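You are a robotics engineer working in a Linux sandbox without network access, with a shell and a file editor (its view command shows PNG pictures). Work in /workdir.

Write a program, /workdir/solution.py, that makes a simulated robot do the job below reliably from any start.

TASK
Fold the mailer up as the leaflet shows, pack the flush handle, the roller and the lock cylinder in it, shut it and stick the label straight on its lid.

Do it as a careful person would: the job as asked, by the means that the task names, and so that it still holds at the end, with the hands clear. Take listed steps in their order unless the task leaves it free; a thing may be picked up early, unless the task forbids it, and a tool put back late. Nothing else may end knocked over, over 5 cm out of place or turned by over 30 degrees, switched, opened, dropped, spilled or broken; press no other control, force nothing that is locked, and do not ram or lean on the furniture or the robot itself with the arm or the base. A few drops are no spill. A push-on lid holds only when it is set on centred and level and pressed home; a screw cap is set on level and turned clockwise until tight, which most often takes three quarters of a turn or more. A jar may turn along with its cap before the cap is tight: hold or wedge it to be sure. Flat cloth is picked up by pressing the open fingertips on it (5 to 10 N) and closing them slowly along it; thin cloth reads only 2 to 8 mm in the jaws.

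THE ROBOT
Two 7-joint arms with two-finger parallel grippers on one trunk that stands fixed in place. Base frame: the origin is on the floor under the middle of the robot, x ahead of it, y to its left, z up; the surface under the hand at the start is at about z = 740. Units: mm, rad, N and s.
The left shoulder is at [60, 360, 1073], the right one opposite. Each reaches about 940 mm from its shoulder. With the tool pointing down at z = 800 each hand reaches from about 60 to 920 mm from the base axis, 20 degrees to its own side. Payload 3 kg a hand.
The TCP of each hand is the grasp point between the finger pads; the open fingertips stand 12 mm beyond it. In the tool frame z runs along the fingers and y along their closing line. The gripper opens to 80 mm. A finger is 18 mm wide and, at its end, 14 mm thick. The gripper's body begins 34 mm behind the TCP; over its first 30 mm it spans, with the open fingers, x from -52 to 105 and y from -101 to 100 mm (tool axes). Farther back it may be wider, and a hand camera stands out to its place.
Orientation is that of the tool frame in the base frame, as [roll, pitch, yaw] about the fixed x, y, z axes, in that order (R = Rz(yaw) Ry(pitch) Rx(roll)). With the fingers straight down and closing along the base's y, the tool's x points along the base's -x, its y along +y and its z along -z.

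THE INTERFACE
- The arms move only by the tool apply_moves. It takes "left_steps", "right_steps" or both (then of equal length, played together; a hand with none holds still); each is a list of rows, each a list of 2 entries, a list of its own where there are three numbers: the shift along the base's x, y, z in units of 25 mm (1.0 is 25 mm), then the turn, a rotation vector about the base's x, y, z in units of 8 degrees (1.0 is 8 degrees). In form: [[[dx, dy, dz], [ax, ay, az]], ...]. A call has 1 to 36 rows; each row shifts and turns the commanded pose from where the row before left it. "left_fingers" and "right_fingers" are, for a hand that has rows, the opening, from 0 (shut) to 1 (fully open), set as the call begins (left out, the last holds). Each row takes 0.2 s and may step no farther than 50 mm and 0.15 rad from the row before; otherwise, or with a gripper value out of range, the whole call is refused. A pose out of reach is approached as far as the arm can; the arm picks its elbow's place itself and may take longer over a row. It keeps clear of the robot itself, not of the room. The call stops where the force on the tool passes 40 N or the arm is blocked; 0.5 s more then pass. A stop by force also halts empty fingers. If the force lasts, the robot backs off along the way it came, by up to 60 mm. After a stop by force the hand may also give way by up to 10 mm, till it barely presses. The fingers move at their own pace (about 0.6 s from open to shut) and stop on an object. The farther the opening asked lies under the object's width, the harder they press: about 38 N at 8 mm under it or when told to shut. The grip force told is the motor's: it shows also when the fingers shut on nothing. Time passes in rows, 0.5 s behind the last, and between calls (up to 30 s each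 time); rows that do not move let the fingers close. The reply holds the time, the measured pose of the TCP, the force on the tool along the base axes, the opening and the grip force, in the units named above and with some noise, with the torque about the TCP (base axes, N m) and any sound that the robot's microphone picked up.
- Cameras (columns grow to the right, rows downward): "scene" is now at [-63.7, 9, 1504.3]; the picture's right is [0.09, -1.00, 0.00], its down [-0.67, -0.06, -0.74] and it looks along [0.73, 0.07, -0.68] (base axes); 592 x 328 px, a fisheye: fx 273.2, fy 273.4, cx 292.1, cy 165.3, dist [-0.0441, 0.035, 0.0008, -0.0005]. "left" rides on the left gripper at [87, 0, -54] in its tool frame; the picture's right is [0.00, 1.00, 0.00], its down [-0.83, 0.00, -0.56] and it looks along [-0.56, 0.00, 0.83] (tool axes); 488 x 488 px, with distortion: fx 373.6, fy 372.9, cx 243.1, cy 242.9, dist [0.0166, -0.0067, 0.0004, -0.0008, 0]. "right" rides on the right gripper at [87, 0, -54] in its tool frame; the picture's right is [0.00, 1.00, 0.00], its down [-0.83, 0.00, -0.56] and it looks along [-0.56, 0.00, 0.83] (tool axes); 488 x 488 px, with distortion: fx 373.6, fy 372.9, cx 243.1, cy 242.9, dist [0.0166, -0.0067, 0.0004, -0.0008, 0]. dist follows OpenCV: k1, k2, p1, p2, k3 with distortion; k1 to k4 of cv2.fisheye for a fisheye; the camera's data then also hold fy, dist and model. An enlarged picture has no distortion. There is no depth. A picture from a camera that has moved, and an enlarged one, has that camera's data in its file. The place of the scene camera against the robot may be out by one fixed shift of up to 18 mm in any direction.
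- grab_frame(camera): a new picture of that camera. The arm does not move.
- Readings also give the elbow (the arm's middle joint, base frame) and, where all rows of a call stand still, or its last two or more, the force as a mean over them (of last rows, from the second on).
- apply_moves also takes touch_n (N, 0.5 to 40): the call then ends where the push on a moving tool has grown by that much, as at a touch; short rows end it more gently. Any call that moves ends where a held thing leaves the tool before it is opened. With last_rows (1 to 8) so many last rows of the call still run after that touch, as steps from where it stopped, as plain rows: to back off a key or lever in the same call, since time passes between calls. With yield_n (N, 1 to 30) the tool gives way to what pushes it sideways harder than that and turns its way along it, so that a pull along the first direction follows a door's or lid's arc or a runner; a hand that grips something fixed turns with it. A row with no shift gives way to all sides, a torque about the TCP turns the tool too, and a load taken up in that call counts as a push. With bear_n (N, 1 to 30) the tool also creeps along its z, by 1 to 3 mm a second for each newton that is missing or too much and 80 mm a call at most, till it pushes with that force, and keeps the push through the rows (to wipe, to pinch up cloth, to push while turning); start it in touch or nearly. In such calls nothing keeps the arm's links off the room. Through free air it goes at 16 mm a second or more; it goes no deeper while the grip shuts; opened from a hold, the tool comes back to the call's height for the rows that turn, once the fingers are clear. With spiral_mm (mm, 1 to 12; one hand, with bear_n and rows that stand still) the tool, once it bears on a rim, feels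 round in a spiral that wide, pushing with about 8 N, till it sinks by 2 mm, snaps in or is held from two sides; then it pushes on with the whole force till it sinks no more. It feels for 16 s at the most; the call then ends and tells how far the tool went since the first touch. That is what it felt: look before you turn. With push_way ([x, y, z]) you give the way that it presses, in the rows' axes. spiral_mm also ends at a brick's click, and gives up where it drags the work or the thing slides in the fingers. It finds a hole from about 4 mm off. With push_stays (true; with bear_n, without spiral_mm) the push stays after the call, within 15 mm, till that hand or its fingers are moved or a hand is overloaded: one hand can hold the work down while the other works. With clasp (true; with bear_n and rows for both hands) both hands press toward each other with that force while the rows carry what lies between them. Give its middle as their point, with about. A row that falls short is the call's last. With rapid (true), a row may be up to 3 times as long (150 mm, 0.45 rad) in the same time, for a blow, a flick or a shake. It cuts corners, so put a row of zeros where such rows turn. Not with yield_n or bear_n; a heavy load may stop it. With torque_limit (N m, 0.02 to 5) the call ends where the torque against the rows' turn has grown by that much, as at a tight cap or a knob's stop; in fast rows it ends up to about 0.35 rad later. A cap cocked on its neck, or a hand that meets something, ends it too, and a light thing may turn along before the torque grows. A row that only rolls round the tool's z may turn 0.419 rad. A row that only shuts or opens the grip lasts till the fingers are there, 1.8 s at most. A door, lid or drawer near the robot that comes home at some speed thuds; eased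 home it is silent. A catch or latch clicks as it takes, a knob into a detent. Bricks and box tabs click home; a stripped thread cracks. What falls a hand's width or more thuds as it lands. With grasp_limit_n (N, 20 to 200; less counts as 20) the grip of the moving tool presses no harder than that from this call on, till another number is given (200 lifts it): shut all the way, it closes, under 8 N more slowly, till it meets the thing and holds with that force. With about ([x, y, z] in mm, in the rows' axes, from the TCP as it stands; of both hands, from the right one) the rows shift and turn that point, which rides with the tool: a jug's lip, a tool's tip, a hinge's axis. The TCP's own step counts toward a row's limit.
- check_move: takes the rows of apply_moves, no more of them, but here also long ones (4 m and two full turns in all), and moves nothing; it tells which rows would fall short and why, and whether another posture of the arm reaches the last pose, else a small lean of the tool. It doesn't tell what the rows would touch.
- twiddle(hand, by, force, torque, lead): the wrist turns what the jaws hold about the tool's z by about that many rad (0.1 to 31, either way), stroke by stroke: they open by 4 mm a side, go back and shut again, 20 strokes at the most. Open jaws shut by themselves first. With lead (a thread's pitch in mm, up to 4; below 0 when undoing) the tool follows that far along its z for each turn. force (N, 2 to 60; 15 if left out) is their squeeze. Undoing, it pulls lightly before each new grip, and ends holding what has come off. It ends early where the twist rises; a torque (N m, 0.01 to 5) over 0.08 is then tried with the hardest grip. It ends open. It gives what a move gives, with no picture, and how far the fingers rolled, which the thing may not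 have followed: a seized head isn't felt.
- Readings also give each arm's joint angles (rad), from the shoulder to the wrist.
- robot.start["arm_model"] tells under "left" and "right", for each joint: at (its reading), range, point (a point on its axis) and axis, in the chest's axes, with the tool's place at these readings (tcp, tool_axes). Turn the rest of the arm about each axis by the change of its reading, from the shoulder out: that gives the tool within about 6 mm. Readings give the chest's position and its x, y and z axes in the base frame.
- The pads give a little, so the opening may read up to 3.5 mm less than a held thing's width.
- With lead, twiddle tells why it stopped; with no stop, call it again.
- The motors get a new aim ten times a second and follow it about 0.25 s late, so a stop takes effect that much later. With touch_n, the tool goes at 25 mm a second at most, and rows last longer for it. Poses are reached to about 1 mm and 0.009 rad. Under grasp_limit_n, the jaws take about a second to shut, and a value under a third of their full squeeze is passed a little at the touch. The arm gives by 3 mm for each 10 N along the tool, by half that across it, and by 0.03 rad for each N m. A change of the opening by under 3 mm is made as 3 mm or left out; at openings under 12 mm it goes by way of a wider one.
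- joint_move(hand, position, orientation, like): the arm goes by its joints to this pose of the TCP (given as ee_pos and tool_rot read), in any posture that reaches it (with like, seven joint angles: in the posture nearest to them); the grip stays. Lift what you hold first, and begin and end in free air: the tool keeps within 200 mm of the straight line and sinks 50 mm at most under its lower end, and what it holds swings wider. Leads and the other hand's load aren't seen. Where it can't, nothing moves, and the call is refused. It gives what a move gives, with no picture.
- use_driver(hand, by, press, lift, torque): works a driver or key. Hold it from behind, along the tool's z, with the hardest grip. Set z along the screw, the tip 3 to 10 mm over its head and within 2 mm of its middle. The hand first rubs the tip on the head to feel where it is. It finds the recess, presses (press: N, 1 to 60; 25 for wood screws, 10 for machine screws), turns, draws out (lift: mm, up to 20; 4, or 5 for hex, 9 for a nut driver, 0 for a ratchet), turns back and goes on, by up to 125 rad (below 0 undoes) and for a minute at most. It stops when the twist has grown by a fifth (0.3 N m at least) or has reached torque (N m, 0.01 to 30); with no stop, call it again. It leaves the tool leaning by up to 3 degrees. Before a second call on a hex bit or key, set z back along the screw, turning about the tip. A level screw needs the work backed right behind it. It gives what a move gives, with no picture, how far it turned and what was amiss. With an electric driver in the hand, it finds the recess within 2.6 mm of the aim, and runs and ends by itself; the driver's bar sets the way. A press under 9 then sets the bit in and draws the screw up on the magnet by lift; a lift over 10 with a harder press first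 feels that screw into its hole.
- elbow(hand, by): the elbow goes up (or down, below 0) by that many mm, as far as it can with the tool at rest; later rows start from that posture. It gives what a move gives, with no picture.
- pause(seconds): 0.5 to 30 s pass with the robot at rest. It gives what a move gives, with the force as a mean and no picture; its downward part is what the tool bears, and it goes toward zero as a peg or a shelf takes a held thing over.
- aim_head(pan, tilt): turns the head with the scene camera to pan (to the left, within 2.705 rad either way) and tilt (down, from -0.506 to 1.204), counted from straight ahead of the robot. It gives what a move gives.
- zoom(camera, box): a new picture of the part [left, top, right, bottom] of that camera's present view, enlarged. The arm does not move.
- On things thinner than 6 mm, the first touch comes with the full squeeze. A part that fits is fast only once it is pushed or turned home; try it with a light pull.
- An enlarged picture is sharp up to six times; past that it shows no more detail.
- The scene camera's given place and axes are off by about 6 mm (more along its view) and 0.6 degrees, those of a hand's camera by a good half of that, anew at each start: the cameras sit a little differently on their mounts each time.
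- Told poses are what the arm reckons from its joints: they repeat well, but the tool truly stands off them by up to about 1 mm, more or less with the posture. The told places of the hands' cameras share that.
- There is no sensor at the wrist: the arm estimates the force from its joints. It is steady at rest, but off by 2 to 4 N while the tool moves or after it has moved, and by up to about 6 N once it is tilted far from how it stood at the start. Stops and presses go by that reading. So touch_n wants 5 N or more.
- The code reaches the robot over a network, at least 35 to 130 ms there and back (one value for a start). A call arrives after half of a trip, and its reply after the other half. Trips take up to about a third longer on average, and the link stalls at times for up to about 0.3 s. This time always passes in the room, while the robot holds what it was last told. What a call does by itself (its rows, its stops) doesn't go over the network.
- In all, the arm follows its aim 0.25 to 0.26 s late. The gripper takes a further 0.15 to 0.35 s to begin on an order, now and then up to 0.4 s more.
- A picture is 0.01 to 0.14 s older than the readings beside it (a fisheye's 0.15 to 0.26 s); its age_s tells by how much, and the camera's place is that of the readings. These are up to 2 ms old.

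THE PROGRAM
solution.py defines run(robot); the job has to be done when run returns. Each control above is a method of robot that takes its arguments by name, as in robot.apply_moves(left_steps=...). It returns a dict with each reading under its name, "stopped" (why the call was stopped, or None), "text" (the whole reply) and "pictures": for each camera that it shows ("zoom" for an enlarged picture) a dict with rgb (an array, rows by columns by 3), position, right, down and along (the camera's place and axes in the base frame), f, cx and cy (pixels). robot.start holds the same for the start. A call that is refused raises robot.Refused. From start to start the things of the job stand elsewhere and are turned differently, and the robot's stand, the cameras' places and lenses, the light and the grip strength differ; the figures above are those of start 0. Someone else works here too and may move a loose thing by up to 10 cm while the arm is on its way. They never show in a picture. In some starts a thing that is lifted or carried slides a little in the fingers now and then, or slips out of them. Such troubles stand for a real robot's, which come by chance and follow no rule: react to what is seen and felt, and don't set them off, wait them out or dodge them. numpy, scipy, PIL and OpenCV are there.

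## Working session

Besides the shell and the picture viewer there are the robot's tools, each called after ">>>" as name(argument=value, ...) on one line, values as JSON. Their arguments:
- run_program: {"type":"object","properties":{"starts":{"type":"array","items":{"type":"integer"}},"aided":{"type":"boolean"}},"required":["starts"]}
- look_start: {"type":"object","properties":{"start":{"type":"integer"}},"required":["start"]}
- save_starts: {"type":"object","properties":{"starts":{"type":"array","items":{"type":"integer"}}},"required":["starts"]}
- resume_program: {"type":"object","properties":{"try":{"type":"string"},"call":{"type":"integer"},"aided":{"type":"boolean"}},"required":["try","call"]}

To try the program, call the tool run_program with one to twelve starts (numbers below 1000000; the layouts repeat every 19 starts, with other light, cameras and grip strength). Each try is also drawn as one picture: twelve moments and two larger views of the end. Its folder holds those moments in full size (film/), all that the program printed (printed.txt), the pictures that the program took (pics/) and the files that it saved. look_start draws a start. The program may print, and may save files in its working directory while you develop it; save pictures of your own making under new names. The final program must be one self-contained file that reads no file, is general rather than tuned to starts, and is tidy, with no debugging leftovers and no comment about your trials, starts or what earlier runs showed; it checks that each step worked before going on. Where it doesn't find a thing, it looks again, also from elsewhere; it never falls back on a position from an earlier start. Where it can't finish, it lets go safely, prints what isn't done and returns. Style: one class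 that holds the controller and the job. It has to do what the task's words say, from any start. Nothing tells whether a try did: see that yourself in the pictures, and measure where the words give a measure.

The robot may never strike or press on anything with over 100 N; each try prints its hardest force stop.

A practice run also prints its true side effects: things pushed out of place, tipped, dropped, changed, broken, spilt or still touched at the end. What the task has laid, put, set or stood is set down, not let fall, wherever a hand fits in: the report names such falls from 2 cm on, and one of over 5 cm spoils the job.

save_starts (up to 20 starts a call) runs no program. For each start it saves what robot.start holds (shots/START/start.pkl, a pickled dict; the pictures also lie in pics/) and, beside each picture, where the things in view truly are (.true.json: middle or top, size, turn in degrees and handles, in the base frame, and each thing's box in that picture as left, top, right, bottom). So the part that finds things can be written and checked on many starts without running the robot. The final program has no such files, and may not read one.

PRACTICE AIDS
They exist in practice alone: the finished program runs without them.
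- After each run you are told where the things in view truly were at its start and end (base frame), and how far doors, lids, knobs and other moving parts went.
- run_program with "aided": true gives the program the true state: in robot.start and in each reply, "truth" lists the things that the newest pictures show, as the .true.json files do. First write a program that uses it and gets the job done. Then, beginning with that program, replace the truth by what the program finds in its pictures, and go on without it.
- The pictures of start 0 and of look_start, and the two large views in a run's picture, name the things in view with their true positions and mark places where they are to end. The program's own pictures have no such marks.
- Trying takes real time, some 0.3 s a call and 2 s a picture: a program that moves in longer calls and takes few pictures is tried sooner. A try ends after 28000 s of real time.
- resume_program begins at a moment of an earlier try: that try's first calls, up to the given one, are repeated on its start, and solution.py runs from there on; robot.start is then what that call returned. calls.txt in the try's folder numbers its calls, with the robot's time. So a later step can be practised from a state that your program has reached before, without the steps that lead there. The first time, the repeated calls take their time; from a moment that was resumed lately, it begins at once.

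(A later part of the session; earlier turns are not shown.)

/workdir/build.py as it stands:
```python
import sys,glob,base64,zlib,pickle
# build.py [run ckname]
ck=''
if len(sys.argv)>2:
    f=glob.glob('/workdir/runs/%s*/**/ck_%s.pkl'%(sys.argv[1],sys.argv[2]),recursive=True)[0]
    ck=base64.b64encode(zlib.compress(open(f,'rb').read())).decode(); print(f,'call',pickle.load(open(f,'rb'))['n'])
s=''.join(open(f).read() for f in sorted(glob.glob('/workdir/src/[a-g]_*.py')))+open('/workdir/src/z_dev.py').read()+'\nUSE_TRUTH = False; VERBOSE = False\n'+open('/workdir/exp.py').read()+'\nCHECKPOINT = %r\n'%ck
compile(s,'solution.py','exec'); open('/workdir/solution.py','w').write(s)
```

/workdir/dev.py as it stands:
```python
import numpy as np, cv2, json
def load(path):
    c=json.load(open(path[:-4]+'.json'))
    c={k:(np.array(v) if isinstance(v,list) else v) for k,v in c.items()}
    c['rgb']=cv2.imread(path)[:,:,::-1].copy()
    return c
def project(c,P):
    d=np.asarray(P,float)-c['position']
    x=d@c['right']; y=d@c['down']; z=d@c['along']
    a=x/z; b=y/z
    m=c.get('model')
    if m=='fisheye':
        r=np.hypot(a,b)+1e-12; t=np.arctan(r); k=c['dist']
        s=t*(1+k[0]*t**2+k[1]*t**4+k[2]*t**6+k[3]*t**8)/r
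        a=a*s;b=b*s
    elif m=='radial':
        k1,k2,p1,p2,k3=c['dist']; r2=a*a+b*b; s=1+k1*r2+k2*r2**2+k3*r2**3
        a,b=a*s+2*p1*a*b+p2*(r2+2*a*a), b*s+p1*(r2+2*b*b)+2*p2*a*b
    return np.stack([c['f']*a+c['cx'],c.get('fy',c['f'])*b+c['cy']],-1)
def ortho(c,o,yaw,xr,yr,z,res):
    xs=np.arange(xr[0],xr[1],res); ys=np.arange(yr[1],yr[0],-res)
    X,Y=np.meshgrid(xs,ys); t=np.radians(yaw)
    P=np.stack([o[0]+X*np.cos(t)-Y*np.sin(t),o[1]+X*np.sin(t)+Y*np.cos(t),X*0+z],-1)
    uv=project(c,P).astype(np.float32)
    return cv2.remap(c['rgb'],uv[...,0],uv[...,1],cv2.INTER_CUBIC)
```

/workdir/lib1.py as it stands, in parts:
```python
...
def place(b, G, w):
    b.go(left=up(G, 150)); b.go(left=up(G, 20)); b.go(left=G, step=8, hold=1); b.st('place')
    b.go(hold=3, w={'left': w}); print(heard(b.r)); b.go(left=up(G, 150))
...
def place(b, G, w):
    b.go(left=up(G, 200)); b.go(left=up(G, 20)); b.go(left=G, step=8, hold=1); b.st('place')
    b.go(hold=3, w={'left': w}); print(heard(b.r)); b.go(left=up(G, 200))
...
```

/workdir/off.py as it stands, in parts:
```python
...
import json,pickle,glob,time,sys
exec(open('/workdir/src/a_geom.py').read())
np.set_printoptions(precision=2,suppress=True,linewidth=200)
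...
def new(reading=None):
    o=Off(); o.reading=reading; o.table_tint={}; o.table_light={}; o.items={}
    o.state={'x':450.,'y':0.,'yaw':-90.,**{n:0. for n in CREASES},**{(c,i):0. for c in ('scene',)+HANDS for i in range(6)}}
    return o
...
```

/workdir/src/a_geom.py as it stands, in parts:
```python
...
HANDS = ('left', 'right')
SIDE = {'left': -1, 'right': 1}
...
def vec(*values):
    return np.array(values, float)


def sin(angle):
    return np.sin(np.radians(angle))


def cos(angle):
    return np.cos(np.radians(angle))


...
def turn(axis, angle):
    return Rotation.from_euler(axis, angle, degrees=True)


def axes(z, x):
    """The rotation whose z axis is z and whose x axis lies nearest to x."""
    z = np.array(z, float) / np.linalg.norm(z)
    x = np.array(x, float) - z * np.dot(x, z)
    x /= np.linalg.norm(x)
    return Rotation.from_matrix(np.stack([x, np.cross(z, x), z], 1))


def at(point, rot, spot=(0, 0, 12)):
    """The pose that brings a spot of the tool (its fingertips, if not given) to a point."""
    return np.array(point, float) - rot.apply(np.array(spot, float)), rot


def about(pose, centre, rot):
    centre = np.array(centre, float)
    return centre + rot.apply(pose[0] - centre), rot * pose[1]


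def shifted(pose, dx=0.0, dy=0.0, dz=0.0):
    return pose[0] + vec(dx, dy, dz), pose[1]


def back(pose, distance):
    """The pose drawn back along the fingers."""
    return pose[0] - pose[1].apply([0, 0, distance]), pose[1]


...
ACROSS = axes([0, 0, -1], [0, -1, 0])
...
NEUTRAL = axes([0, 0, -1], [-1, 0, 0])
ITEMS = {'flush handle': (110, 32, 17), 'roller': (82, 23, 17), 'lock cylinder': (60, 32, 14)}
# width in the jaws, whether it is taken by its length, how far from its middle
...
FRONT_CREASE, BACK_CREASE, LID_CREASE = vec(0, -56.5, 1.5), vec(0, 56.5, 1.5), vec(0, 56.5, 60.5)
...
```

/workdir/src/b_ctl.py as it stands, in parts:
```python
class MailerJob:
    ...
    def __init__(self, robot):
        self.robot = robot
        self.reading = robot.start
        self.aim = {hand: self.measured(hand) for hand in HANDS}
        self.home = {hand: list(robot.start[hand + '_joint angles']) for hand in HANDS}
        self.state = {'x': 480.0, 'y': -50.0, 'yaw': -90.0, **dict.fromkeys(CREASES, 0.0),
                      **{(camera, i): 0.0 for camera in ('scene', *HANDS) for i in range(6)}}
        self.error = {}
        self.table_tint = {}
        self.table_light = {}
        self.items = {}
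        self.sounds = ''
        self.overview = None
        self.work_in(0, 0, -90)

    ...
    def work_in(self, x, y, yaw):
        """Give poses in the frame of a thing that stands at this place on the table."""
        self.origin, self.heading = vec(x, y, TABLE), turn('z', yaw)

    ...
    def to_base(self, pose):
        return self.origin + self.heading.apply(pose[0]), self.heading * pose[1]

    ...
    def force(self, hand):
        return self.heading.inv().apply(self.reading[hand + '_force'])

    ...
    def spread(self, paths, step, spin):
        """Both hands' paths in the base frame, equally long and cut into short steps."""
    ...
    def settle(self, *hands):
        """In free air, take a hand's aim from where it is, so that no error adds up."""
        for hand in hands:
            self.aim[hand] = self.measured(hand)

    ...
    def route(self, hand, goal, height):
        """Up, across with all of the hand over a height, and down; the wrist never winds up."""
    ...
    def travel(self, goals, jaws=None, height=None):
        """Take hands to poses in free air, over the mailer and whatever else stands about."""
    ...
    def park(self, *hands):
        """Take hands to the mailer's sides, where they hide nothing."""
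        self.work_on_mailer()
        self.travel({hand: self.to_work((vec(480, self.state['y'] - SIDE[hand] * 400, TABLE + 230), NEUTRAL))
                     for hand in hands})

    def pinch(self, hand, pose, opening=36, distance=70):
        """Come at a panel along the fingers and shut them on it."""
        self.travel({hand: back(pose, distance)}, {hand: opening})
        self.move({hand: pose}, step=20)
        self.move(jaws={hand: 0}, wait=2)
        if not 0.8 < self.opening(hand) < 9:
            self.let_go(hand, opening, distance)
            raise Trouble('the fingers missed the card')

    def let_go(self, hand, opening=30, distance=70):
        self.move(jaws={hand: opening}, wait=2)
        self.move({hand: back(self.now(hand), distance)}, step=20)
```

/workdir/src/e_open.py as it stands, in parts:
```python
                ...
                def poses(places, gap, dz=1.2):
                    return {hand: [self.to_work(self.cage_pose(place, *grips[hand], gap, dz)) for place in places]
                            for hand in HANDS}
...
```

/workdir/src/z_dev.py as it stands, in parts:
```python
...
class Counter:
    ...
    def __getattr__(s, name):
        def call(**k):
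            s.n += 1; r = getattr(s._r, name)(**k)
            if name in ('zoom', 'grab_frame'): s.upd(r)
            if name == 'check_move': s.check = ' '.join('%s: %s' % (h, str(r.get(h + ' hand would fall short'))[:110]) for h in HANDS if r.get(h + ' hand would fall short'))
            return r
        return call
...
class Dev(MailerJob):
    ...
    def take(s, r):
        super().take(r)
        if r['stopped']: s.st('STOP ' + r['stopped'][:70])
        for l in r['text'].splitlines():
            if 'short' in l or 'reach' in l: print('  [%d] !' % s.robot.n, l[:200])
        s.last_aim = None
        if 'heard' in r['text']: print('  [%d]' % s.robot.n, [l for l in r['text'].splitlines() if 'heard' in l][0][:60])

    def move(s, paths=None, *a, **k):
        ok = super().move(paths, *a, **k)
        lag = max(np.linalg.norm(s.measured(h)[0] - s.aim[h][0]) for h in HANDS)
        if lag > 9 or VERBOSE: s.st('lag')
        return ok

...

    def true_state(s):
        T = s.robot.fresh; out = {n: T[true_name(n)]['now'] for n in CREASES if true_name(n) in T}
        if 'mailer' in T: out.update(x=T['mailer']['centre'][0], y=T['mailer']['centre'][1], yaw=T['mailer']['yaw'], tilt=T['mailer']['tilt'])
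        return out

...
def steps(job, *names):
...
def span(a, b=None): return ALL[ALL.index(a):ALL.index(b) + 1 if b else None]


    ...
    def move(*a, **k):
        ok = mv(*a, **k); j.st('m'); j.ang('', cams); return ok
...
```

```bash
cd /workdir; cat runs/077_start8/printed.txt | head -40 | cut -c1-170; ls runs/077_start8 runs/077_start8/film; python3 - <<'E'
import pickle
st=pickle.load(open('/workdir/shots/8/start.pkl','rb'))
print(st.keys())
import json
print(json.dumps(st['arm_model'])[:3000])
E
```

```text
raise_handles @73 t=102
  [74] m l p[-401.   14.  230.] e[ 0.1 -0.2 -0.2] F[ 1. -0.  0.] o0.0 | r p[262.   0.  25.] e[-0.3  0.2  1. ] F[-0.  1.  1.] o20.1
  [75]  true: [0. 0.] -92.0 0 
  [76] m l p[-261.   -0.   23.] e[ 0.7 -0.2 -0.2] F[2. 1. 1.] o20.1 | r p[262.   0.  25.] e[ 0.4  0.  -0.1] F[-0.  0. -1.] o20.1
  [77]  true: [0. 0.] -92.0 0 
  [78] m l p[-261.   -0.   13.] e[ 0.  -0.   0.3] F[0. 1. 1.] o20.1 | r p[262.   1.  12.] e[ 0.9  0.6 -0.3] F[-0. -0.  1.] o20.1
  [79]  true: [0. 0.] -92.0 0 
  [80] m l p[-254.    0.   13.] e[-3.9  0.   0.3] F[-11.   1.   1.] o18.0 | r p[254.   1.  12.] e[ 4.1  1.1 -0.3] F[12. -0.  4.] o17.7
  [81]  true: [0. 0.] -92.0 0 
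  [82] m l p[-254.   -0.   13.] e[-3.6 -0.2  0.3] F[-11.   0.   1.] o18.0 | r p[251.   0.  30.] e[ 3.8  0.2 -1.1] F[10.  0.  1.] o18.0
  [83]  true: [ 0. -1.] -92.0 0 Rtop=8 Rinner=9
  [84] m l p[-253.   -0.   13.] e[-0.  -0.1  0.3] F[-3.  1.  1.] o19.5 | r p[200.   1.  57.] e[ 1.   0.9 -0.2] F[ 3. -0.  1.] o19.5
  [85]  true: [2.  0.1] -91.0 0 Rtop=11 Rinner=80
  [87] m l p[-253.   -0.   13.] e[ 0.2 -0.1  0.3] F[-2.  0.  1.] o19.8 | r p[155.   1.  21.] e[ 0.7  0.8 -0.2] F[-0.  1.  4.] o19.8
  [88]  true: [3.  0.1] -91.0 0 Rtop=22 Rinner=154
  [89] m l p[-253.   -0.   13.] e[ 0.3 -0.1  0.3] F[-1.  0.  1.] o20.1 | r p[191.   1.  56.] e[ 0.4  0.7 -0.8] F[-1.  0.  0.] o20.1
  [90]  true: [3.  0.1] -91.0 0 Rtop=10 Rinner=96
  [91] m l p[-253.   -0.   13.] e[ 0.4 -0.1  0.3] F[-1.  1.  1.] o20.1 | r p[219.   0. 111.] e[ 0.4  0.3 -0.9] F[-1. -0. -1.] o20.1
  [92]  true: [3.  0.1] -91.0 0 Rinner=92
  [93] m l p[-253.   -0.   13.] e[ 0.3 -0.1  0.3] F[-1.  0.  1.] o24.0 | r p[218.   1. 111.] e[ 0.2  0.7 -1. ] F[-1. -0. -1.] o20.1
  [94]  true: [5.  0.2] -91.0 0 
  [95] m l p[-253.   -0.   82.] e[-0.4 -0.2 -1. ] F[-0.  0. -1.] o24.0 | r p[218.   1. 111.] e[ 0.1  0.8 -1. ] F[-1. -1. -1.] o20.1
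  [96]  true: [5.  0.2] -91.0 0 
  [97] m l p[-401.   14.  230.] e[ 0.1 -0.2  0. ] F[ 1. -0. -1.] o24.0 | r p[399.  43. 229.] e[ 0.3  1.  -0.5] F[ 0.  1. -1.] o20.1
  [98]  true: [5.  0.2] -91.0 0 
  [99] look moved[ 0. -5.  1.] err[-1.  -0.5 -0.1]  
  [100] m l p[-262.   -0.   23.] e[ 0.3 -0.1 -0.7] F[ 0. -0.  0.] o20.1 | r p[394.  37. 229.] e[-0.3 -0.2 -0.1] F[-1.  1.  0.] o20.1
  [101]  true: [-0.5  1. ] -91.0 0 
  [102] m l p[-262.   -0.   24.] e[-0.4 -0.   0.2] F[ 1. -0. -0.] o20.1 | r p[174.   2.  86.] e[-0.6 -0.2  0.1] F[-0. -0. -1.] o36.0
  [103]  true: [-0.5  1. ] -91.0 0 
  [104] m l p[-262.   -0.   24.] e[-0.3 -0.1  0.3] F[-0. -0. -0.] o20.1 | r p[174.   2.  26.] e[-0.1 -0.4  0. ] F[-0.  0. -0.] o36.0
  [105]  true: [-0.5  1. ] -91.0 0 
  [106] m l p[-262.   -0.   24.] e[-0.2 -0.   0.2] F[-0. -0. -0.] o20.1 | r p[174.   2.  26.] e[-0.1 -0.3 -0.1] F[-0.  1. -0.] o2.7
  [107]  true: [0.5 1. ] -91.0 0 Rtop=6 Rinner=83
  [108] m l p[-261.    0.   13.] e[-0.2  0.1  0.4] F[ 0. -1.  1.] o20.1 | r p[174.   2.  26.] e[-0.1 -0.3 -0.1] F[-0.  0. -0.] o2.7
  [109]  true: [0.5 0. ] -91.0 0 
  [110] m l p[-254.    1.   13.] e[-3.9  0.5  0.6] F[-10.   1.   1.] o18.3 | r p[174.   2.  26.] e[3.8 0.4 0.1] F[ 8. -0.  1.] o2.7
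  [111]  true: [0.5 1. ] -91.0 0 
  [112] m l p[-251.    0.   32.] e[-3.4  0.1  0.7] F[-6. -0.  0.] o18.3 | r p[174.   3.  26.] e[3.5 0.5 0.1] F[8. 0. 1.] o2.7
  [113]  true: [0.5 1. ] -91.0 0 Ltop=9 Linner=9
runs/077_start8:
calls.txt
ck_bend_front_wall.pkl
ck_end.pkl
ck_raise_back_ears.pkl
ck_raise_handles.pkl
ck_rock_forward.pkl
film
film.png
look_099.pkl
look_129.pkl
look_141.pkl
look_155.pkl
look_171.pkl
pics
printed.txt
solution.py

runs/077_start8/film:
00_102s.png
01_110s.png
02_126s.png
03_136s.png
04_145s.png
05_151s.png
06_160s.png
07_176s.png
08_184s.png
09_229s.png
10_291s.png
11_309s.png
dict_keys(['stopped', 'text', 'time', 'left_ee_pos', 'left_tool_rot', 'left_force', 'left_torque', 'left_opening', 'left_finger_force', 'left_joint angles', 'left_elbow', 'right_ee_pos', 'right_tool_rot', 'right_force', 'right_torque', 'right_opening', 'right_finger_force', 'right_joint angles', 'right_elbow', 'chest position', 'chest axes', 'head pan, tilt', 'pictures', 'arm_model'])
{"left": {"at": [0.28362, 0.40247, 0.12043, 1.62054, -0.05271, 1.12155, 0.41766], "range": [[-2.86234, 2.86234], [-1.72788, 1.72788], [-2.86234, 2.86234], [0.10472, 3.03687], [-2.86234, 2.86234], [-0.57596, 3.12414], [-3.64774, 2.07694]], "point": [[60.0, 360.0, 0.0], [60.0, 360.0, 0.0], [178.8, 325.4, 290.8], [248.4, 294.8, 258.7], [599.1, 144.1, 166.2], [599.1, 144.1, 166.2], [679.6, 108.5, 59.3]], "axis": [[0.0, 0.0, -1.0], [0.2798, 0.9601, 0.0], [-0.376, 0.1096, -0.9201], [0.3838, 0.9222, -0.047], [-0.8237, 0.365, 0.434], [0.4053, 0.9142, 0.0004], [-0.0004, -0.0003, 1.0]], "slides": [false, false, false, false, false, false, false], "tcp": [679.7, 108.5, -40.7], "tool_axes": [[-1.0, -0.0004, -0.0004], [-0.0004, 1.0, 0.0003], [0.0004, 0.0003, -1.0]]}, "right": {"at": [0.00628, -0.26005, 0.06336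, 2.38255, 0.01937, 1.01875, 0.05707], "range": [[-2.86234, 2.86234], [-1.72788, 1.72788], [-2.86234, 2.86234], [0.10472, 3.03687], [-2.86234, 2.86234], [-0.57596, 3.12414], [-3.64774, 2.07694]], "point": [[60.0, -360.0, 0.0], [60.0, -360.0, 0.0], [-21.3, -360.5, 305.4], [58.3, -354.8, 326.5], [427.8, -331.9, 195.4], [427.8, -331.9, 195.4], [515.6, -326.8, 88.4]], "axis": [[0.0, 0.0, 1.0], [-0.0063, 1.0, 0.0], [-0.2572, -0.0016, 0.9664], [-0.0675, 0.9976, -0.0163], [0.8501, 0.049, -0.5244], [-0.0574, 0.9984, 0.0001], [0.0, 0.0001, -1.0]], "slides": [false, false, false, false, false, false, false], "tcp": [515.7, -326.8, -11.6], "tool_axes": [[-1.0, -0.0004, 0.0], [-0.0004, 1.0, 0.0001], [0.0, 0.0001, -1.0]]}}
```

View /workdir/runs/077_start8/film.png

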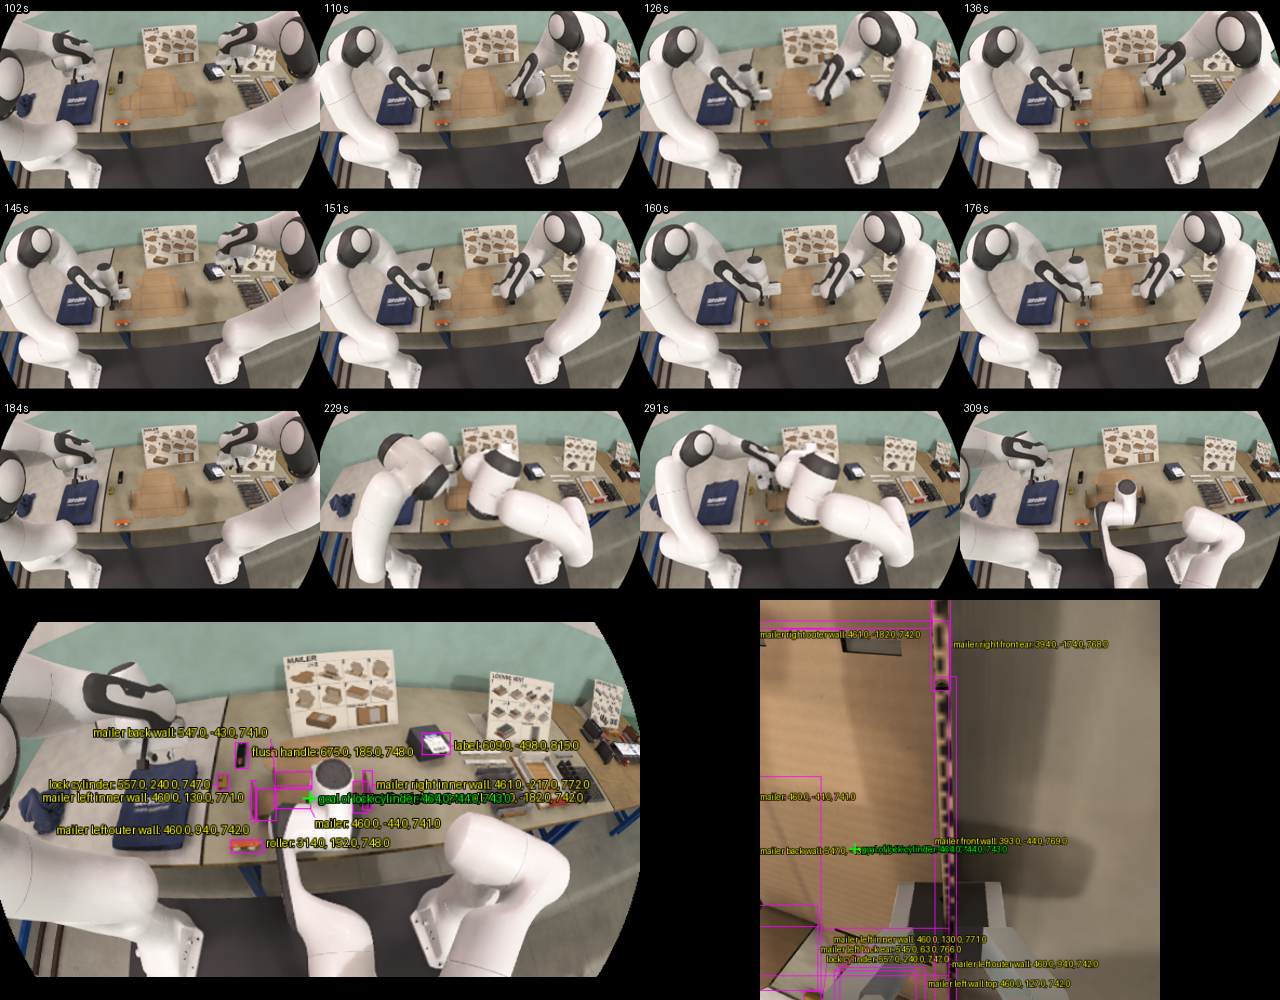

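```bash
cd /workdir && python3 - <<'E'
s=open('src/b_ctl.py').read()
s=s.replace('''                     for hand in hands})

    def pinch''','''                     for hand in hands})
        for hand in hands:
            if np.abs(self.reading[hand + '_joint angles'] - ELBOW_UP)[[0, 2, 4]].max() > 0.7:
                self.straighten(hand)

    def straighten(self, hand):
        """Bring an arm back to its plain posture, from which it does not tangle."""
        position, rot = self.aim[hand]
        try:
            self.take(self.robot.joint_move(hand=hand, position=position.tolist(), like=ELBOW_UP.tolist(),
                                            orientation=rot.as_euler('xyz').tolist()))
        except self.robot.Refused:
            self.take(self.robot.elbow(hand=hand, by=200))
        self.settle(hand)

    def pinch''')
s=s.replace("        self.home = {hand: list(robot.start[hand + '_joint angles']) for hand in HANDS}\n","")
open('src/b_ctl.py','w').write(s)
s=open('src/a_geom.py').read()
s=s.replace("ITEMS = {","ELBOW_UP = vec(0, -0.2, 0, 2.5, 0, 0.8, 0)\nITEMS = {",1)
open('src/a_geom.py','w').write(s)
s=open('src/z_dev.py').read()
s=s.replace('''    def true_state(s):''','''    def straighten(s, h):
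        q = s.reading[h + '_joint angles']; t = s.reading['time']; super().straighten(h)
        if VERBOSE or np.abs(s.reading[h + '_joint angles'] - ELBOW_UP)[[0, 2, 4]].max() > 0.5: print('  [%d] straighten' % s.robot.n, h, np.array(q), '->', np.array(s.reading[h + '_joint angles']), '%.1fs' % (s.reading['time'] - t))

    def true_state(s):''')
s=s.replace('''            s.n += 1; r = getattr(s._r, name)(**k)
''','''            s.n += 1
            try: r = getattr(s._r, name)(**k)
            except s.Refused as e: print('  [%d] REFUSED' % s.n, name, str(e)[:160]); raise
''')
open('src/z_dev.py','w').write(s)
E
cat > exp.py <<'E'
USE_TRUTH = True
def script(j):
    st = j.straighten
    def f(h):
        q = j.reading[h + '_joint angles']; st(h); print('   straighten', h, np.array(q), '->', np.array(j.reading[h + '_joint angles']))
    j.straighten = f
    j.park(*HANDS); steps(j, *span('rock_forward'))
E
python3 build.py 077 rock_forward
```

```text
/workdir/runs/077_start8/ck_rock_forward.pkl call 129
```

>>> resume_program(try="077_start8", call=129, aided=true)

```text
start 8: the program ran to its end; ended at 199 s after 8 calls; force stops 1, the hardest at 40 N; side effects: sp box right inner is still touched; sp box left inner is still touched; picture: runs/078_start8/film.png
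truly, at the start (base frame, mm): mailer middle [393.0, -132.0, 741.0], turned -101.0 degrees; flush handle middle [630.0, 128.0, 748.0], turned -118.0 degrees; mailer inside top [397.0, -133.0, 743.0], turned -101.0 degrees; roller middle [360.0, 135.0, 748.0], turned 61.0 degrees; lock cylinder middle [544.0, 58.0, 747.0], turned -77.0 degrees; label middle [609.0, -498.0, 815.0], turned -80.0 degrees; mailer right lid wing middle [538.0, -282.0, 741.0], turned to 0.0 degrees (shut 90.0, open 0.0); mailer right back ear middle [451.0, -276.0, 741.0], turned to 0.0 degrees (shut 90.0, open 0.0); mailer left lid wing middle [585.0, -50.0, 741.0], turned to 0.0 degrees (shut 90.0, open 0.0); label feeder middle [646.0, -491.0, 777.0], turned -80.0 degrees; mailer right wall top middle [360.0, -300.0, 741.0], turned to 0.0 degrees (shut 90.0, open 0.0); mailer right outer wall middle [366.0, -267.0, 741.0], turned to 0.0 degrees (shut 90.0, open 0.0); mailer right inner wall middle [353.0, -331.0, 741.0], turned to 0.0 degrees (shut 90.0, open 0.0); mailer lid middle [560.0, -166.0, 741.0], turned to -0.0 degrees (shut 90.0, open 0.0); mailer left back ear middle [502.0, -22.0, 741.0], turned to 0.0 degrees (shut 90.0, open 0.0); mailer back wall middle [478.0, -149.0, 741.0], turned to -0.0 degrees (shut 90.0, open 0.0)
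truly, at the end (base frame, mm): mailer middle [422.0, -38.0, 795.0], turned -90.0 degrees; flush handle middle [675.0, 185.0, 748.0], turned -180.0 degrees; mailer inside top [423.0, -38.0, 799.0], turned -90.0 degrees; roller middle [314.0, 152.0, 748.0], turned -90.0 degrees; lock cylinder middle [557.0, 240.0, 747.0], turned 0.0 degrees; label middle [609.0, -498.0, 815.0], turned -80.0 degrees; mailer left inner wall middle [400.0, 136.0, 808.0], turned to 88.7 degrees (shut 90.0, open 0.0); mailer right inner wall middle [401.0, -213.0, 806.0], turned to 87.4 degrees (shut 90.0, open 0.0); mailer left wall top middle [425.0, 132.0, 794.0], turned to 2.7 degrees (shut 90.0, open 0.0); mailer right wall top middle [426.0, -209.0, 792.0], turned to 7.1 degrees (shut 90.0, open 0.0); mailer left outer wall middle [423.0, 100.0, 794.0], turned to -2.8 degrees (shut 90.0, open 0.0); mailer right outer wall middle [424.0, -176.0, 793.0], turned to -5.6 degrees (shut 90.0, open 0.0); mailer right back ear middle [463.0, -168.0, 869.0], turned to 0.2 degrees (shut 90.0, open 0.0); mailer left back ear middle [464.0, 91.0, 869.0], turned to 0.1 degrees (shut 90.0, open 0.0); mailer left front ear middle [366.0, 92.0, 744.0], turned to 0.2 degrees (shut 90.0, open 0.0); mailer right front ear middle [366.0, -168.0, 744.0], turned to 0.2 degrees (shut 90.0, open 0.0)
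truly, parts that move: mailer right lid wing turns from 90 (shut) to 0 (open) degrees: 0 at the start, 0 to 0 on the way, 0 at the end; mailer right back ear turns from 90 (shut) to 0 (open) degrees: 0 at the start, 0 to 0.2 on the way, 0.2 at the end; mailer left lid wing turns from 90 (shut) to 0 (open) degrees: 0 at the start, 0 to 0.1 on the way, 0.1 at the end; mailer right wall top turns from 90 (shut) to 0 (open) degrees: 0 at the start, 0 to 21.6 on the way, 7.1 at the end; mailer right outer wall turns from 90 (shut) to 0 (open) degrees: 0 at the start, -5.6 to 1.5 on the way, -5.6 at the end; mailer right inner wall turns from 90 (shut) to 0 (open) degrees: 0 at the start, 0 to 154.2 on the way, 87.4 at the end; mailer lid turns from 90 (shut) to 0 (open) degrees: -0 at the start, -0 to -0 on the way, -0 at the end; mailer left back ear turns from 90 (shut) to 0 (open) degrees: 0 at the start, 0 to 0.1 on the way, 0.1 at the end
rock_forward @130 t=186
  [136] STOP stopped in row 15 (left hand): the force on the tool passed its limit  l p[-179.  -58.   88.] e[ -3.2 -82.6  42.3] F[ 3. -0.  2.] o2.7 | r p[171. -53.  95.] e[ -4.3 -78.3  48.8] F[-6.  0.  4.] o2.7
TROUBLE stopped in row 15 (left hand): the force on the tool passed its limit at 40 N (the readings are from after the stop); the commanded pose is now the measured one rock_forward:1130 < script:1443
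  [136] end l p[-179.  -58.   88.] e[-3.2 32.1  2.6] F[ 3. -0.  2.] o2.7 | r p[171. -53.  95.] e[-4.3 36.4  9.1] F[-6.  0.  4.] o2.7
  q [[-0.46, 0.25, 0.92, 2.66, -1.75, 0.36, 2.07], [2.26, 1.0, -1.29, 2.79, 1.95, 0.6, -0.73]]
  [137] end true: [ -2. -36.] -90.0 61 Louter=-4 Ltop=3 Linner=89 Router=-5 Rinner=87
```

```bash
cd /workdir && cat > exp.py <<'E'
USE_TRUTH = True
def script(j):
    def q(tag): print(tag, ' | '.join('%s el%s F%d' % (np.round(j.reading[h + '_joint angles'], 1), np.round(j.reading[h + '_elbow']).astype(int), np.linalg.norm(j.force(h))) for h in HANDS), 't%.1f' % j.reading['time'])
    q('start')
    for lean, x0, slide, out in ((38, 460, 0, 0), (52, 410, 110, 0), (52, 410, 110, 1)):
        print('variant', lean, x0, slide, out)
        j.park(*HANDS)
        for h in HANDS: j.straighten(h)
        j.work_in(x0, -44, -90)
        def grip(hand, angle=0):
            pose = (vec(SIDE[hand] * 175.5, 25, 42), turn('x', -lean) * ACROSS)
            return shifted(about(pose, FRONT_CREASE, turn('x', angle)), dy=slide * np.interp(angle, (0, 20, 70), (0, 0, 1)), dz=70)
        j.travel({h: grip(h) for h in HANDS}); q('grip')
        if out:
            for h in HANDS: j.take(j.robot.elbow(hand=h, by=-120))
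            q('elbow')
        for a in (15, 30, 45, 60, 72, 85, 45, 0):
            j.move({h: grip(h, a) for h in HANDS}, spin=0.06, strict=False); q(a)
E
python3 build.py 077 rock_forward
```

```text
/workdir/runs/077_start8/ck_rock_forward.pkl call 129
```

>>> resume_program(try="077_start8", call=129, aided=true)

```text
start 8: the program ran to its end; ended at 209 s after 14 calls; force stops 0; side effects: none; picture: runs/079_start8/film.png
truly, at the start (base frame, mm): mailer middle [393.0, -132.0, 741.0], turned -101.0 degrees; flush handle middle [630.0, 128.0, 748.0], turned -118.0 degrees; mailer inside top [397.0, -133.0, 743.0], turned -101.0 degrees; roller middle [360.0, 135.0, 748.0], turned 61.0 degrees; lock cylinder middle [544.0, 58.0, 747.0], turned -77.0 degrees; label middle [609.0, -498.0, 815.0], turned -80.0 degrees; mailer right lid wing middle [538.0, -282.0, 741.0], turned to 0.0 degrees (shut 90.0, open 0.0); mailer right back ear middle [451.0, -276.0, 741.0], turned to 0.0 degrees (shut 90.0, open 0.0); mailer left lid wing middle [585.0, -50.0, 741.0], turned to 0.0 degrees (shut 90.0, open 0.0); label feeder middle [646.0, -491.0, 777.0], turned -80.0 degrees; mailer right wall top middle [360.0, -300.0, 741.0], turned to 0.0 degrees (shut 90.0, open 0.0); mailer right outer wall middle [366.0, -267.0, 741.0], turned to 0.0 degrees (shut 90.0, open 0.0); mailer right inner wall middle [353.0, -331.0, 741.0], turned to 0.0 degrees (shut 90.0, open 0.0); mailer lid middle [560.0, -166.0, 741.0], turned to -0.0 degrees (shut 90.0, open 0.0); mailer left back ear middle [502.0, -22.0, 741.0], turned to 0.0 degrees (shut 90.0, open 0.0); mailer back wall middle [478.0, -149.0, 741.0], turned to -0.0 degrees (shut 90.0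, open 0.0)
truly, at the end (base frame, mm): mailer middle [452.0, -65.0, 742.0], turned -91.0 degrees; flush handle middle [675.0, 185.0, 748.0], turned -180.0 degrees; mailer inside top [456.0, -65.0, 743.0], turned -91.0 degrees; roller middle [314.0, 152.0, 748.0], turned -90.0 degrees; lock cylinder middle [557.0, 240.0, 747.0], turned 0.0 degrees; label middle [609.0, -498.0, 815.0], turned -80.0 degrees; mailer right inner wall middle [449.0, -239.0, 771.0], turned to 82.2 degrees (shut 90.0, open 0.0); mailer left inner wall middle [454.0, 104.0, 771.0], turned to 92.1 degrees (shut 90.0, open 0.0); mailer right wall top middle [449.0, -236.0, 742.0], turned to 7.7 degrees (shut 90.0, open 0.0); mailer right outer wall middle [449.0, -203.0, 742.0], turned to 0.0 degrees (shut 90.0, open 0.0); mailer left wall top middle [454.0, 106.0, 742.0], turned to 8.3 degrees (shut 90.0, open 0.0); mailer right front ear middle [365.0, -194.0, 742.0], turned to 0.2 degrees (shut 90.0, open 0.0); mailer left outer wall middle [454.0, 73.0, 742.0], turned to 0.1 degrees (shut 90.0, open 0.0); mailer right back ear middle [534.0, -196.0, 742.0], turned to 0.2 degrees (shut 90.0, open 0.0); mailer left front ear middle [369.0, 66.0, 742.0], turned to 0.2 degrees (shut 90.0, open 0.0); mailer left back ear middle [538.0, 63.0, 742.0], turned to 0.1 degrees (shut 90.0, open 0.0)
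truly, parts that move: mailer right lid wing turns from 90 (shut) to 0 (open) degrees: 0 at the start, 0 to 0 on the way, 0 at the end; mailer right back ear turns from 90 (shut) to 0 (open) degrees: 0 at the start, 0 to 0.2 on the way, 0.2 at the end; mailer left lid wing turns from 90 (shut) to 0 (open) degrees: 0 at the start, 0 to 0 on the way, 0 at the end; mailer right wall top turns from 90 (shut) to 0 (open) degrees: 0 at the start, 0 to 7.7 on the way, 7.7 at the end; mailer right outer wall turns from 90 (shut) to 0 (open) degrees: 0 at the start, 0 to 0 on the way, 0 at the end; mailer right inner wall turns from 90 (shut) to 0 (open) degrees: 0 at the start, 0 to 82.2 on the way, 82.2 at the end; mailer lid turns from 90 (shut) to 0 (open) degrees: -0 at the start, -0 to -0 on the way, -0 at the end; mailer left back ear turns from 90 (shut) to 0 (open) degrees: 0 at the start, 0 to 0.1 on the way, 0.1 at the end
start [-0.6 -0.3  0.7  2.6  0.3  0.8 -0.1] el[  65  302 1394] F2 | [-0.1 -0.2 -0.2  2.6 -0.   0.8 -0.2] el[  78 -375 1399] F2 t183.8
variant 38 460 0 0
grip [0.2 0.5 0.3 2.  0.1 1.3 0.3] el[ 276  304 1312] F0 | [0.2 0.4 0.1 2.1 0.1 1.3 0.2] el[ 261 -320 1328] F0 t190.6
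15 [0.2 0.3 0.3 2.2 0.1 1.  0.4] el[ 220  308 1353] F0 | [0.2 0.2 0.1 2.3 0.1 1.  0.2] el[ 201 -325 1365] F1 t192.2
30 [0.2 0.1 0.3 2.5 0.1 0.7 0.5] el[ 163  313 1379] F1 | [0.2 0.  0.1 2.6 0.1 0.7 0.3] el[ 143 -332 1388] F1 t193.7
45 [ 0.3 -0.   0.3  2.7 -0.2  0.4  0.7] el[ 118  320 1392] F1 | [ 0.2 -0.1  0.2  2.8 -0.1  0.4  0.4] el[  93 -339 1397] F1 t195.3
60 [ 0.1 -0.1  0.4  2.8 -0.9  0.2  1.4] el[  95  323 1396] F1 | [-0.2 -0.2  0.5  3.  -0.5  0.   0.9] el[  59 -318 1397] F1 t196.8
72 [-0.7 -0.5  1.3  2.9 -0.6 -0.2  1.4] el[   3  215 1360] F1 | [-0.7 -0.6  1.6  2.8  2.1  0.1 -1. ] el[ -31 -185 1333] F1 t201.5
85 [-0.6 -0.9  1.6  3.  -0.4 -0.4  1.6] el[ -85  150 1277] F2 | [-0.5 -1.   1.8  2.9  2.5  0.2 -1. ] el[-135 -150 1229] F0 t202.9
45 [-0.2 -0.   0.7  2.7 -0.1  0.4  0.6] el[ 116  314 1391] F1 | [ 0.   0.3  0.4  2.2  2.8 -0.6 -2.5] el[ 212 -320 1359] F0 t206.9
  [141] ! right hand out of reach, approached as far as the arm can: row 1 (row 1: joint 5, 6 at its end (1 is at the shoulder); short by 5.0 mm and 0.07 rad)
0 [-0.2 -0.   0.7  2.6 -0.1  0.4  0.6] el[ 127  316 1390] F1 | [ 0.   0.3  0.4  2.2  2.8 -0.6 -2.5] el[ 213 -320 1359] F1 t208.4
variant 52 410 110 0
  [142] ! right hand out of reach, approached as far as the arm can: row 2 (row 2: joint 5, 6 at its end (1 is at the shoulder); short by 11.0 mm and 0.017 rad)
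TROUBLE a hand fell short of its way travel:363 < park:369 < script:1443
  [142] end l p[-222.  -14.  164.] e[178.5 -35.3 -66.5] F[1. 1. 0.] o20.1 | r p[175. -15. 161.] e[-224.2  -49.5  -69.4] F[-1. -0. -2.] o23.7
  q [[-0.17, -0.07, 0.67, 2.66, 0.04, 0.48, 0.47], [-0.03, 0.24, 0.43, 2.25, 2.88, -0.57, -2.54]]
  [143] end true: [0. 0.] -91.0 0
```

```bash
cd /workdir
cat > ik.py <<'E'
exec(open('/workdir/off.py').read())
AM=pickle.load(open('/workdir/shots/8/start.pkl','rb'))['arm_model']
def fk(h,q):
    m=AM[h]; R=np.eye(3); t=np.zeros(3); P=[];A=[]
    for p,a,q0,qi in zip(m['point'],m['axis'],m['at'],q):
        p=R@np.array(p)+t; a=R@np.array(a); P.append(p); A.append(a)
        D=Rotation.from_rotvec(a/np.linalg.norm(a)*(qi-q0)).as_matrix(); R=D@R; t=D@(t-p)+p
    tcp=R@np.array(m['tcp'])+t; P=np.array(P);A=np.array(A)
    J=np.vstack([np.cross(A,tcp-P).T/300,A.T])
    return tcp+(0,0,1073),Rotation.from_matrix(R@np.array(m['tool_axes']).T),J,P+(0,0,1073)
def ik(h,q,pose,n=6):
    q=q.copy()
    for _ in range(n):
        p,R,J,_=fk(h,q); e=np.r_[(pose[0]-p)/300,(pose[1]*R.inv()).as_rotvec()]
        Ji=J.T@np.linalg.inv(J@J.T+1e-4*np.eye(6)); d=Ji@e+0.03*(np.eye(7)-Ji@J)@(ELBOW_UP-q)
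        q+=d*min(1,0.3/np.abs(d).max())
    return q
def follow(h,place,poses,q=None):
    o=new(); o.work_in(*place); start=(vec(480,place[1]-SIDE[h]*400,970),NEUTRAL)
    o.aim={k:start for k in HANDS}
    q=ik(h,ELBOW_UP.copy(),start,30)
    for p in o.spread({h:o.route(h,poses[0],100)},60,0.2)[h]: q=ik(h,q,p,2)
    o.aim[h]=o.to_base(poses[0]); Q=[]
    for p in o.spread({h:list(poses)},30,0.13)[h]: q=ik(h,q,p,3); Q.append(q)
    return np.array(Q)
def summ(Q): return 'q4<%.2f q6>%.2f |q5|<%.1f q7 %.1f..%.1f dq%.2f'%(Q[:,3].max(),Q[:,5].min(),np.abs(Q[:,4]).max(),Q[:,6].min(),Q[:,6].max(),np.abs(np.diff(Q,axis=0)).max() if len(Q)>1 else 0)
E
cat > t.py <<'E'
exec(open('/workdir/ik.py').read())
for lean,slide,top in ((38,0,85),(55,0,85),(55,110,85),(62,110,85),(62,150,85)):
  for x0 in (410,460):
    def grip(hand, angle=0):
        pose = (vec(SIDE[hand] * 175.5, 25, 42), turn('x', -lean) * ACROSS)
        return shifted(about(pose, FRONT_CREASE, turn('x', angle)), dy=slide * np.interp(angle, (0, 20, 70), (0, 0, 1)))
    print(lean,slide,x0,' | '.join(summ(follow(h,(x0,-44,-90),[grip(h,a) for a in np.linspace(0,top,10)])) for h in HANDS))
print('front wall')
for x0 in (410,460):
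  for y0 in (-120,-44,40):
    out=[]
    for h in HANDS:
      for xx in (35,-35):
        def pose(angle):
            up = vec(0, -cos(angle), sin(angle))
            return at(FRONT_CREASE + (xx, 0, 0) + 40.5 * up, axes(-up, (SIDE[h], 0, 0)))
        Q=follow(h,(x0,y0,-90),[back(pose(55),50)]+[pose(a) for a in np.linspace(55,126,8)]); out.append('%s%+d q4 %.2f q6 %.2f q5 %.1f'%(h[0],xx,Q[:,3].max(),Q[:,5].min(),np.abs(Q[:,4]).max()))
    print(x0,y0,' | '.join(out))
E
python3 t.py; python3 - <<'E'
import json,glob
for k in range(19):
    T={}
    for c in ('left','right','scene'): T.update({t['name']:t for t in json.load(open(f'/workdir/shots/{k}/pics/000_{c}.true.json'))['things']})
    print(k,[ (n[:8],[round(v) for v in T[n]['centre'][:2]],T[n].get('yaw')) for n in ('mailer','label') if n in T],[n for n in T if not n.startswith('mailer')][5:])
E
```

```text
38 0 410 q4<2.87 q6>0.11 |q5|<2.1 q7 0.3..2.9 dq0.46 | q4<3.03 q6>0.04 |q5|<2.4 q7 0.2..3.0 dq0.66
38 0 460 q4<2.77 q6>0.05 |q5|<2.2 q7 0.3..2.8 dq0.46 | q4<2.91 q6>-0.05 |q5|<2.5 q7 0.2..3.0 dq0.77
55 0 410 q4<2.84 q6>0.13 |q5|<1.9 q7 0.3..2.6 dq0.46 | q4<2.99 q6>0.04 |q5|<2.3 q7 0.2..2.8 dq0.78
55 0 460 q4<2.75 q6>0.10 |q5|<2.0 q7 0.3..2.5 dq0.46 | q4<2.86 q6>0.03 |q5|<2.4 q7 0.2..2.7 dq0.68
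55 110 410 q4<2.64 q6>-0.03 |q5|<2.0 q7 0.3..2.5 dq0.66 | q4<2.88 q6>-0.60 |q5|<1.3 q7 0.2..1.7 dq0.88
55 110 460 q4<2.65 q6>-0.31 |q5|<0.7 q7 0.3..1.3 dq0.34 | q4<2.80 q6>-0.45 |q5|<0.5 q7 0.2..0.9 dq0.34
62 110 410 q4<2.65 q6>-0.06 |q5|<1.6 q7 0.3..2.1 dq0.58 | q4<2.79 q6>-0.46 |q5|<1.3 q7 0.2..1.6 dq0.62
62 110 460 q4<2.60 q6>-0.12 |q5|<0.7 q7 0.3..1.3 dq0.35 | q4<2.75 q6>-0.26 |q5|<0.6 q7 0.2..0.9 dq0.35
62 150 410 q4<2.61 q6>-0.13 |q5|<0.8 q7 0.3..1.4 dq0.38 | q4<2.77 q6>-0.28 |q5|<0.6 q7 0.2..0.9 dq0.40
62 150 460 q4<2.51 q6>-0.08 |q5|<0.5 q7 0.3..1.1 dq0.28 | q4<2.64 q6>-0.20 |q5|<0.4 q7 0.2..0.7 dq0.26
front wall
410 -120 l+35 q4 2.15 q6 0.57 q5 1.4 | l-35 q4 2.36 q6 0.48 q5 1.6 | r+35 q4 3.14 q6 -0.61 q5 0.8 | r-35 q4 2.97 q6 -0.37 q5 0.8
410 -44 l+35 q4 2.38 q6 0.50 q5 1.6 | l-35 q4 2.67 q6 -0.11 q5 0.9 | r+35 q4 2.95 q6 -0.36 q5 0.8 | r-35 q4 2.75 q6 -0.16 q5 0.9
410 40 l+35 q4 2.74 q6 -0.15 q5 0.9 | l-35 q4 2.94 q6 -0.35 q5 0.8 | r+35 q4 2.68 q6 -0.12 q5 0.9 | r-35 q4 2.39 q6 0.49 q5 1.6
460 -120 l+35 q4 2.10 q6 0.57 q5 1.4 | l-35 q4 2.30 q6 0.48 q5 1.6 | r+35 q4 3.04 q6 -0.62 q5 0.9 | r-35 q4 2.89 q6 -0.41 q5 0.8
460 -44 l+35 q4 2.32 q6 0.49 q5 1.6 | l-35 q4 2.50 q6 0.42 q5 1.8 | r+35 q4 2.86 q6 -0.40 q5 0.8 | r-35 q4 2.66 q6 -0.20 q5 0.9
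460 40 l+35 q4 2.65 q6 -0.19 q5 0.9 | l-35 q4 2.85 q6 -0.39 q5 0.8 | r+35 q4 2.51 q6 0.42 q5 1.8 | r-35 q4 2.33 q6 0.49 q5 1.6
0 [('mailer', [426, -71], -112.0), ('label', [359, -407], -96.0)] []
1 [('mailer', [396, -66], -52.0), ('label', [480, -371], -82.0)] []
2 [('mailer', [442, -182], -80.0), ('label', [644, -455], -88.0)] []
3 [('mailer', [476, -72], 133.0), ('label', [354, -407], -86.0)] []
4 [('mailer', [330, -131], -94.0), ('label', [499, -428], -59.0)] []
5 [('mailer', [345, -52], -109.0), ('label', [473, -422], -61.0)] ['leaflet']
6 [('mailer', [402, -124], -78.0), ('label', [478, -473], -118.0)] []
7 [('mailer', [569, 109], 162.0), ('label', [602, -318], -97.0)] []
8 [('mailer', [393, -132], -101.0), ('label', [609, -498], -80.0)] []
9 [('mailer', [395, -151], -77.0), ('label', [399, -534], -117.0)] []
10 [('mailer', [531, -124], -86.0), ('label', [656, -441], -95.0)] []
11 [('mailer', [307, -61], -88.0), ('label', [414, -530], -71.0)] []
12 [('mailer', [455, 38], 170.0), ('label', [429, -385], -90.0)] []
13 [('mailer', [434, 32], -126.0), ('label', [405, -416], -93.0)] []
14 [('mailer', [374, -122], -94.0), ('label', [406, -482], -69.0)] []
15 [('mailer', [536, -101], -111.0), ('label', [575, -399], -109.0)] []
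16 [('mailer', [335, -154], -103.0), ('label', [405, -501], -73.0)] []
17 [('mailer', [392, -113], -82.0), ('label', [481, -429], -72.0)] []
18 [('mailer', [516, -83], -71.0), ('label', [619, -436], -55.0)] []
```

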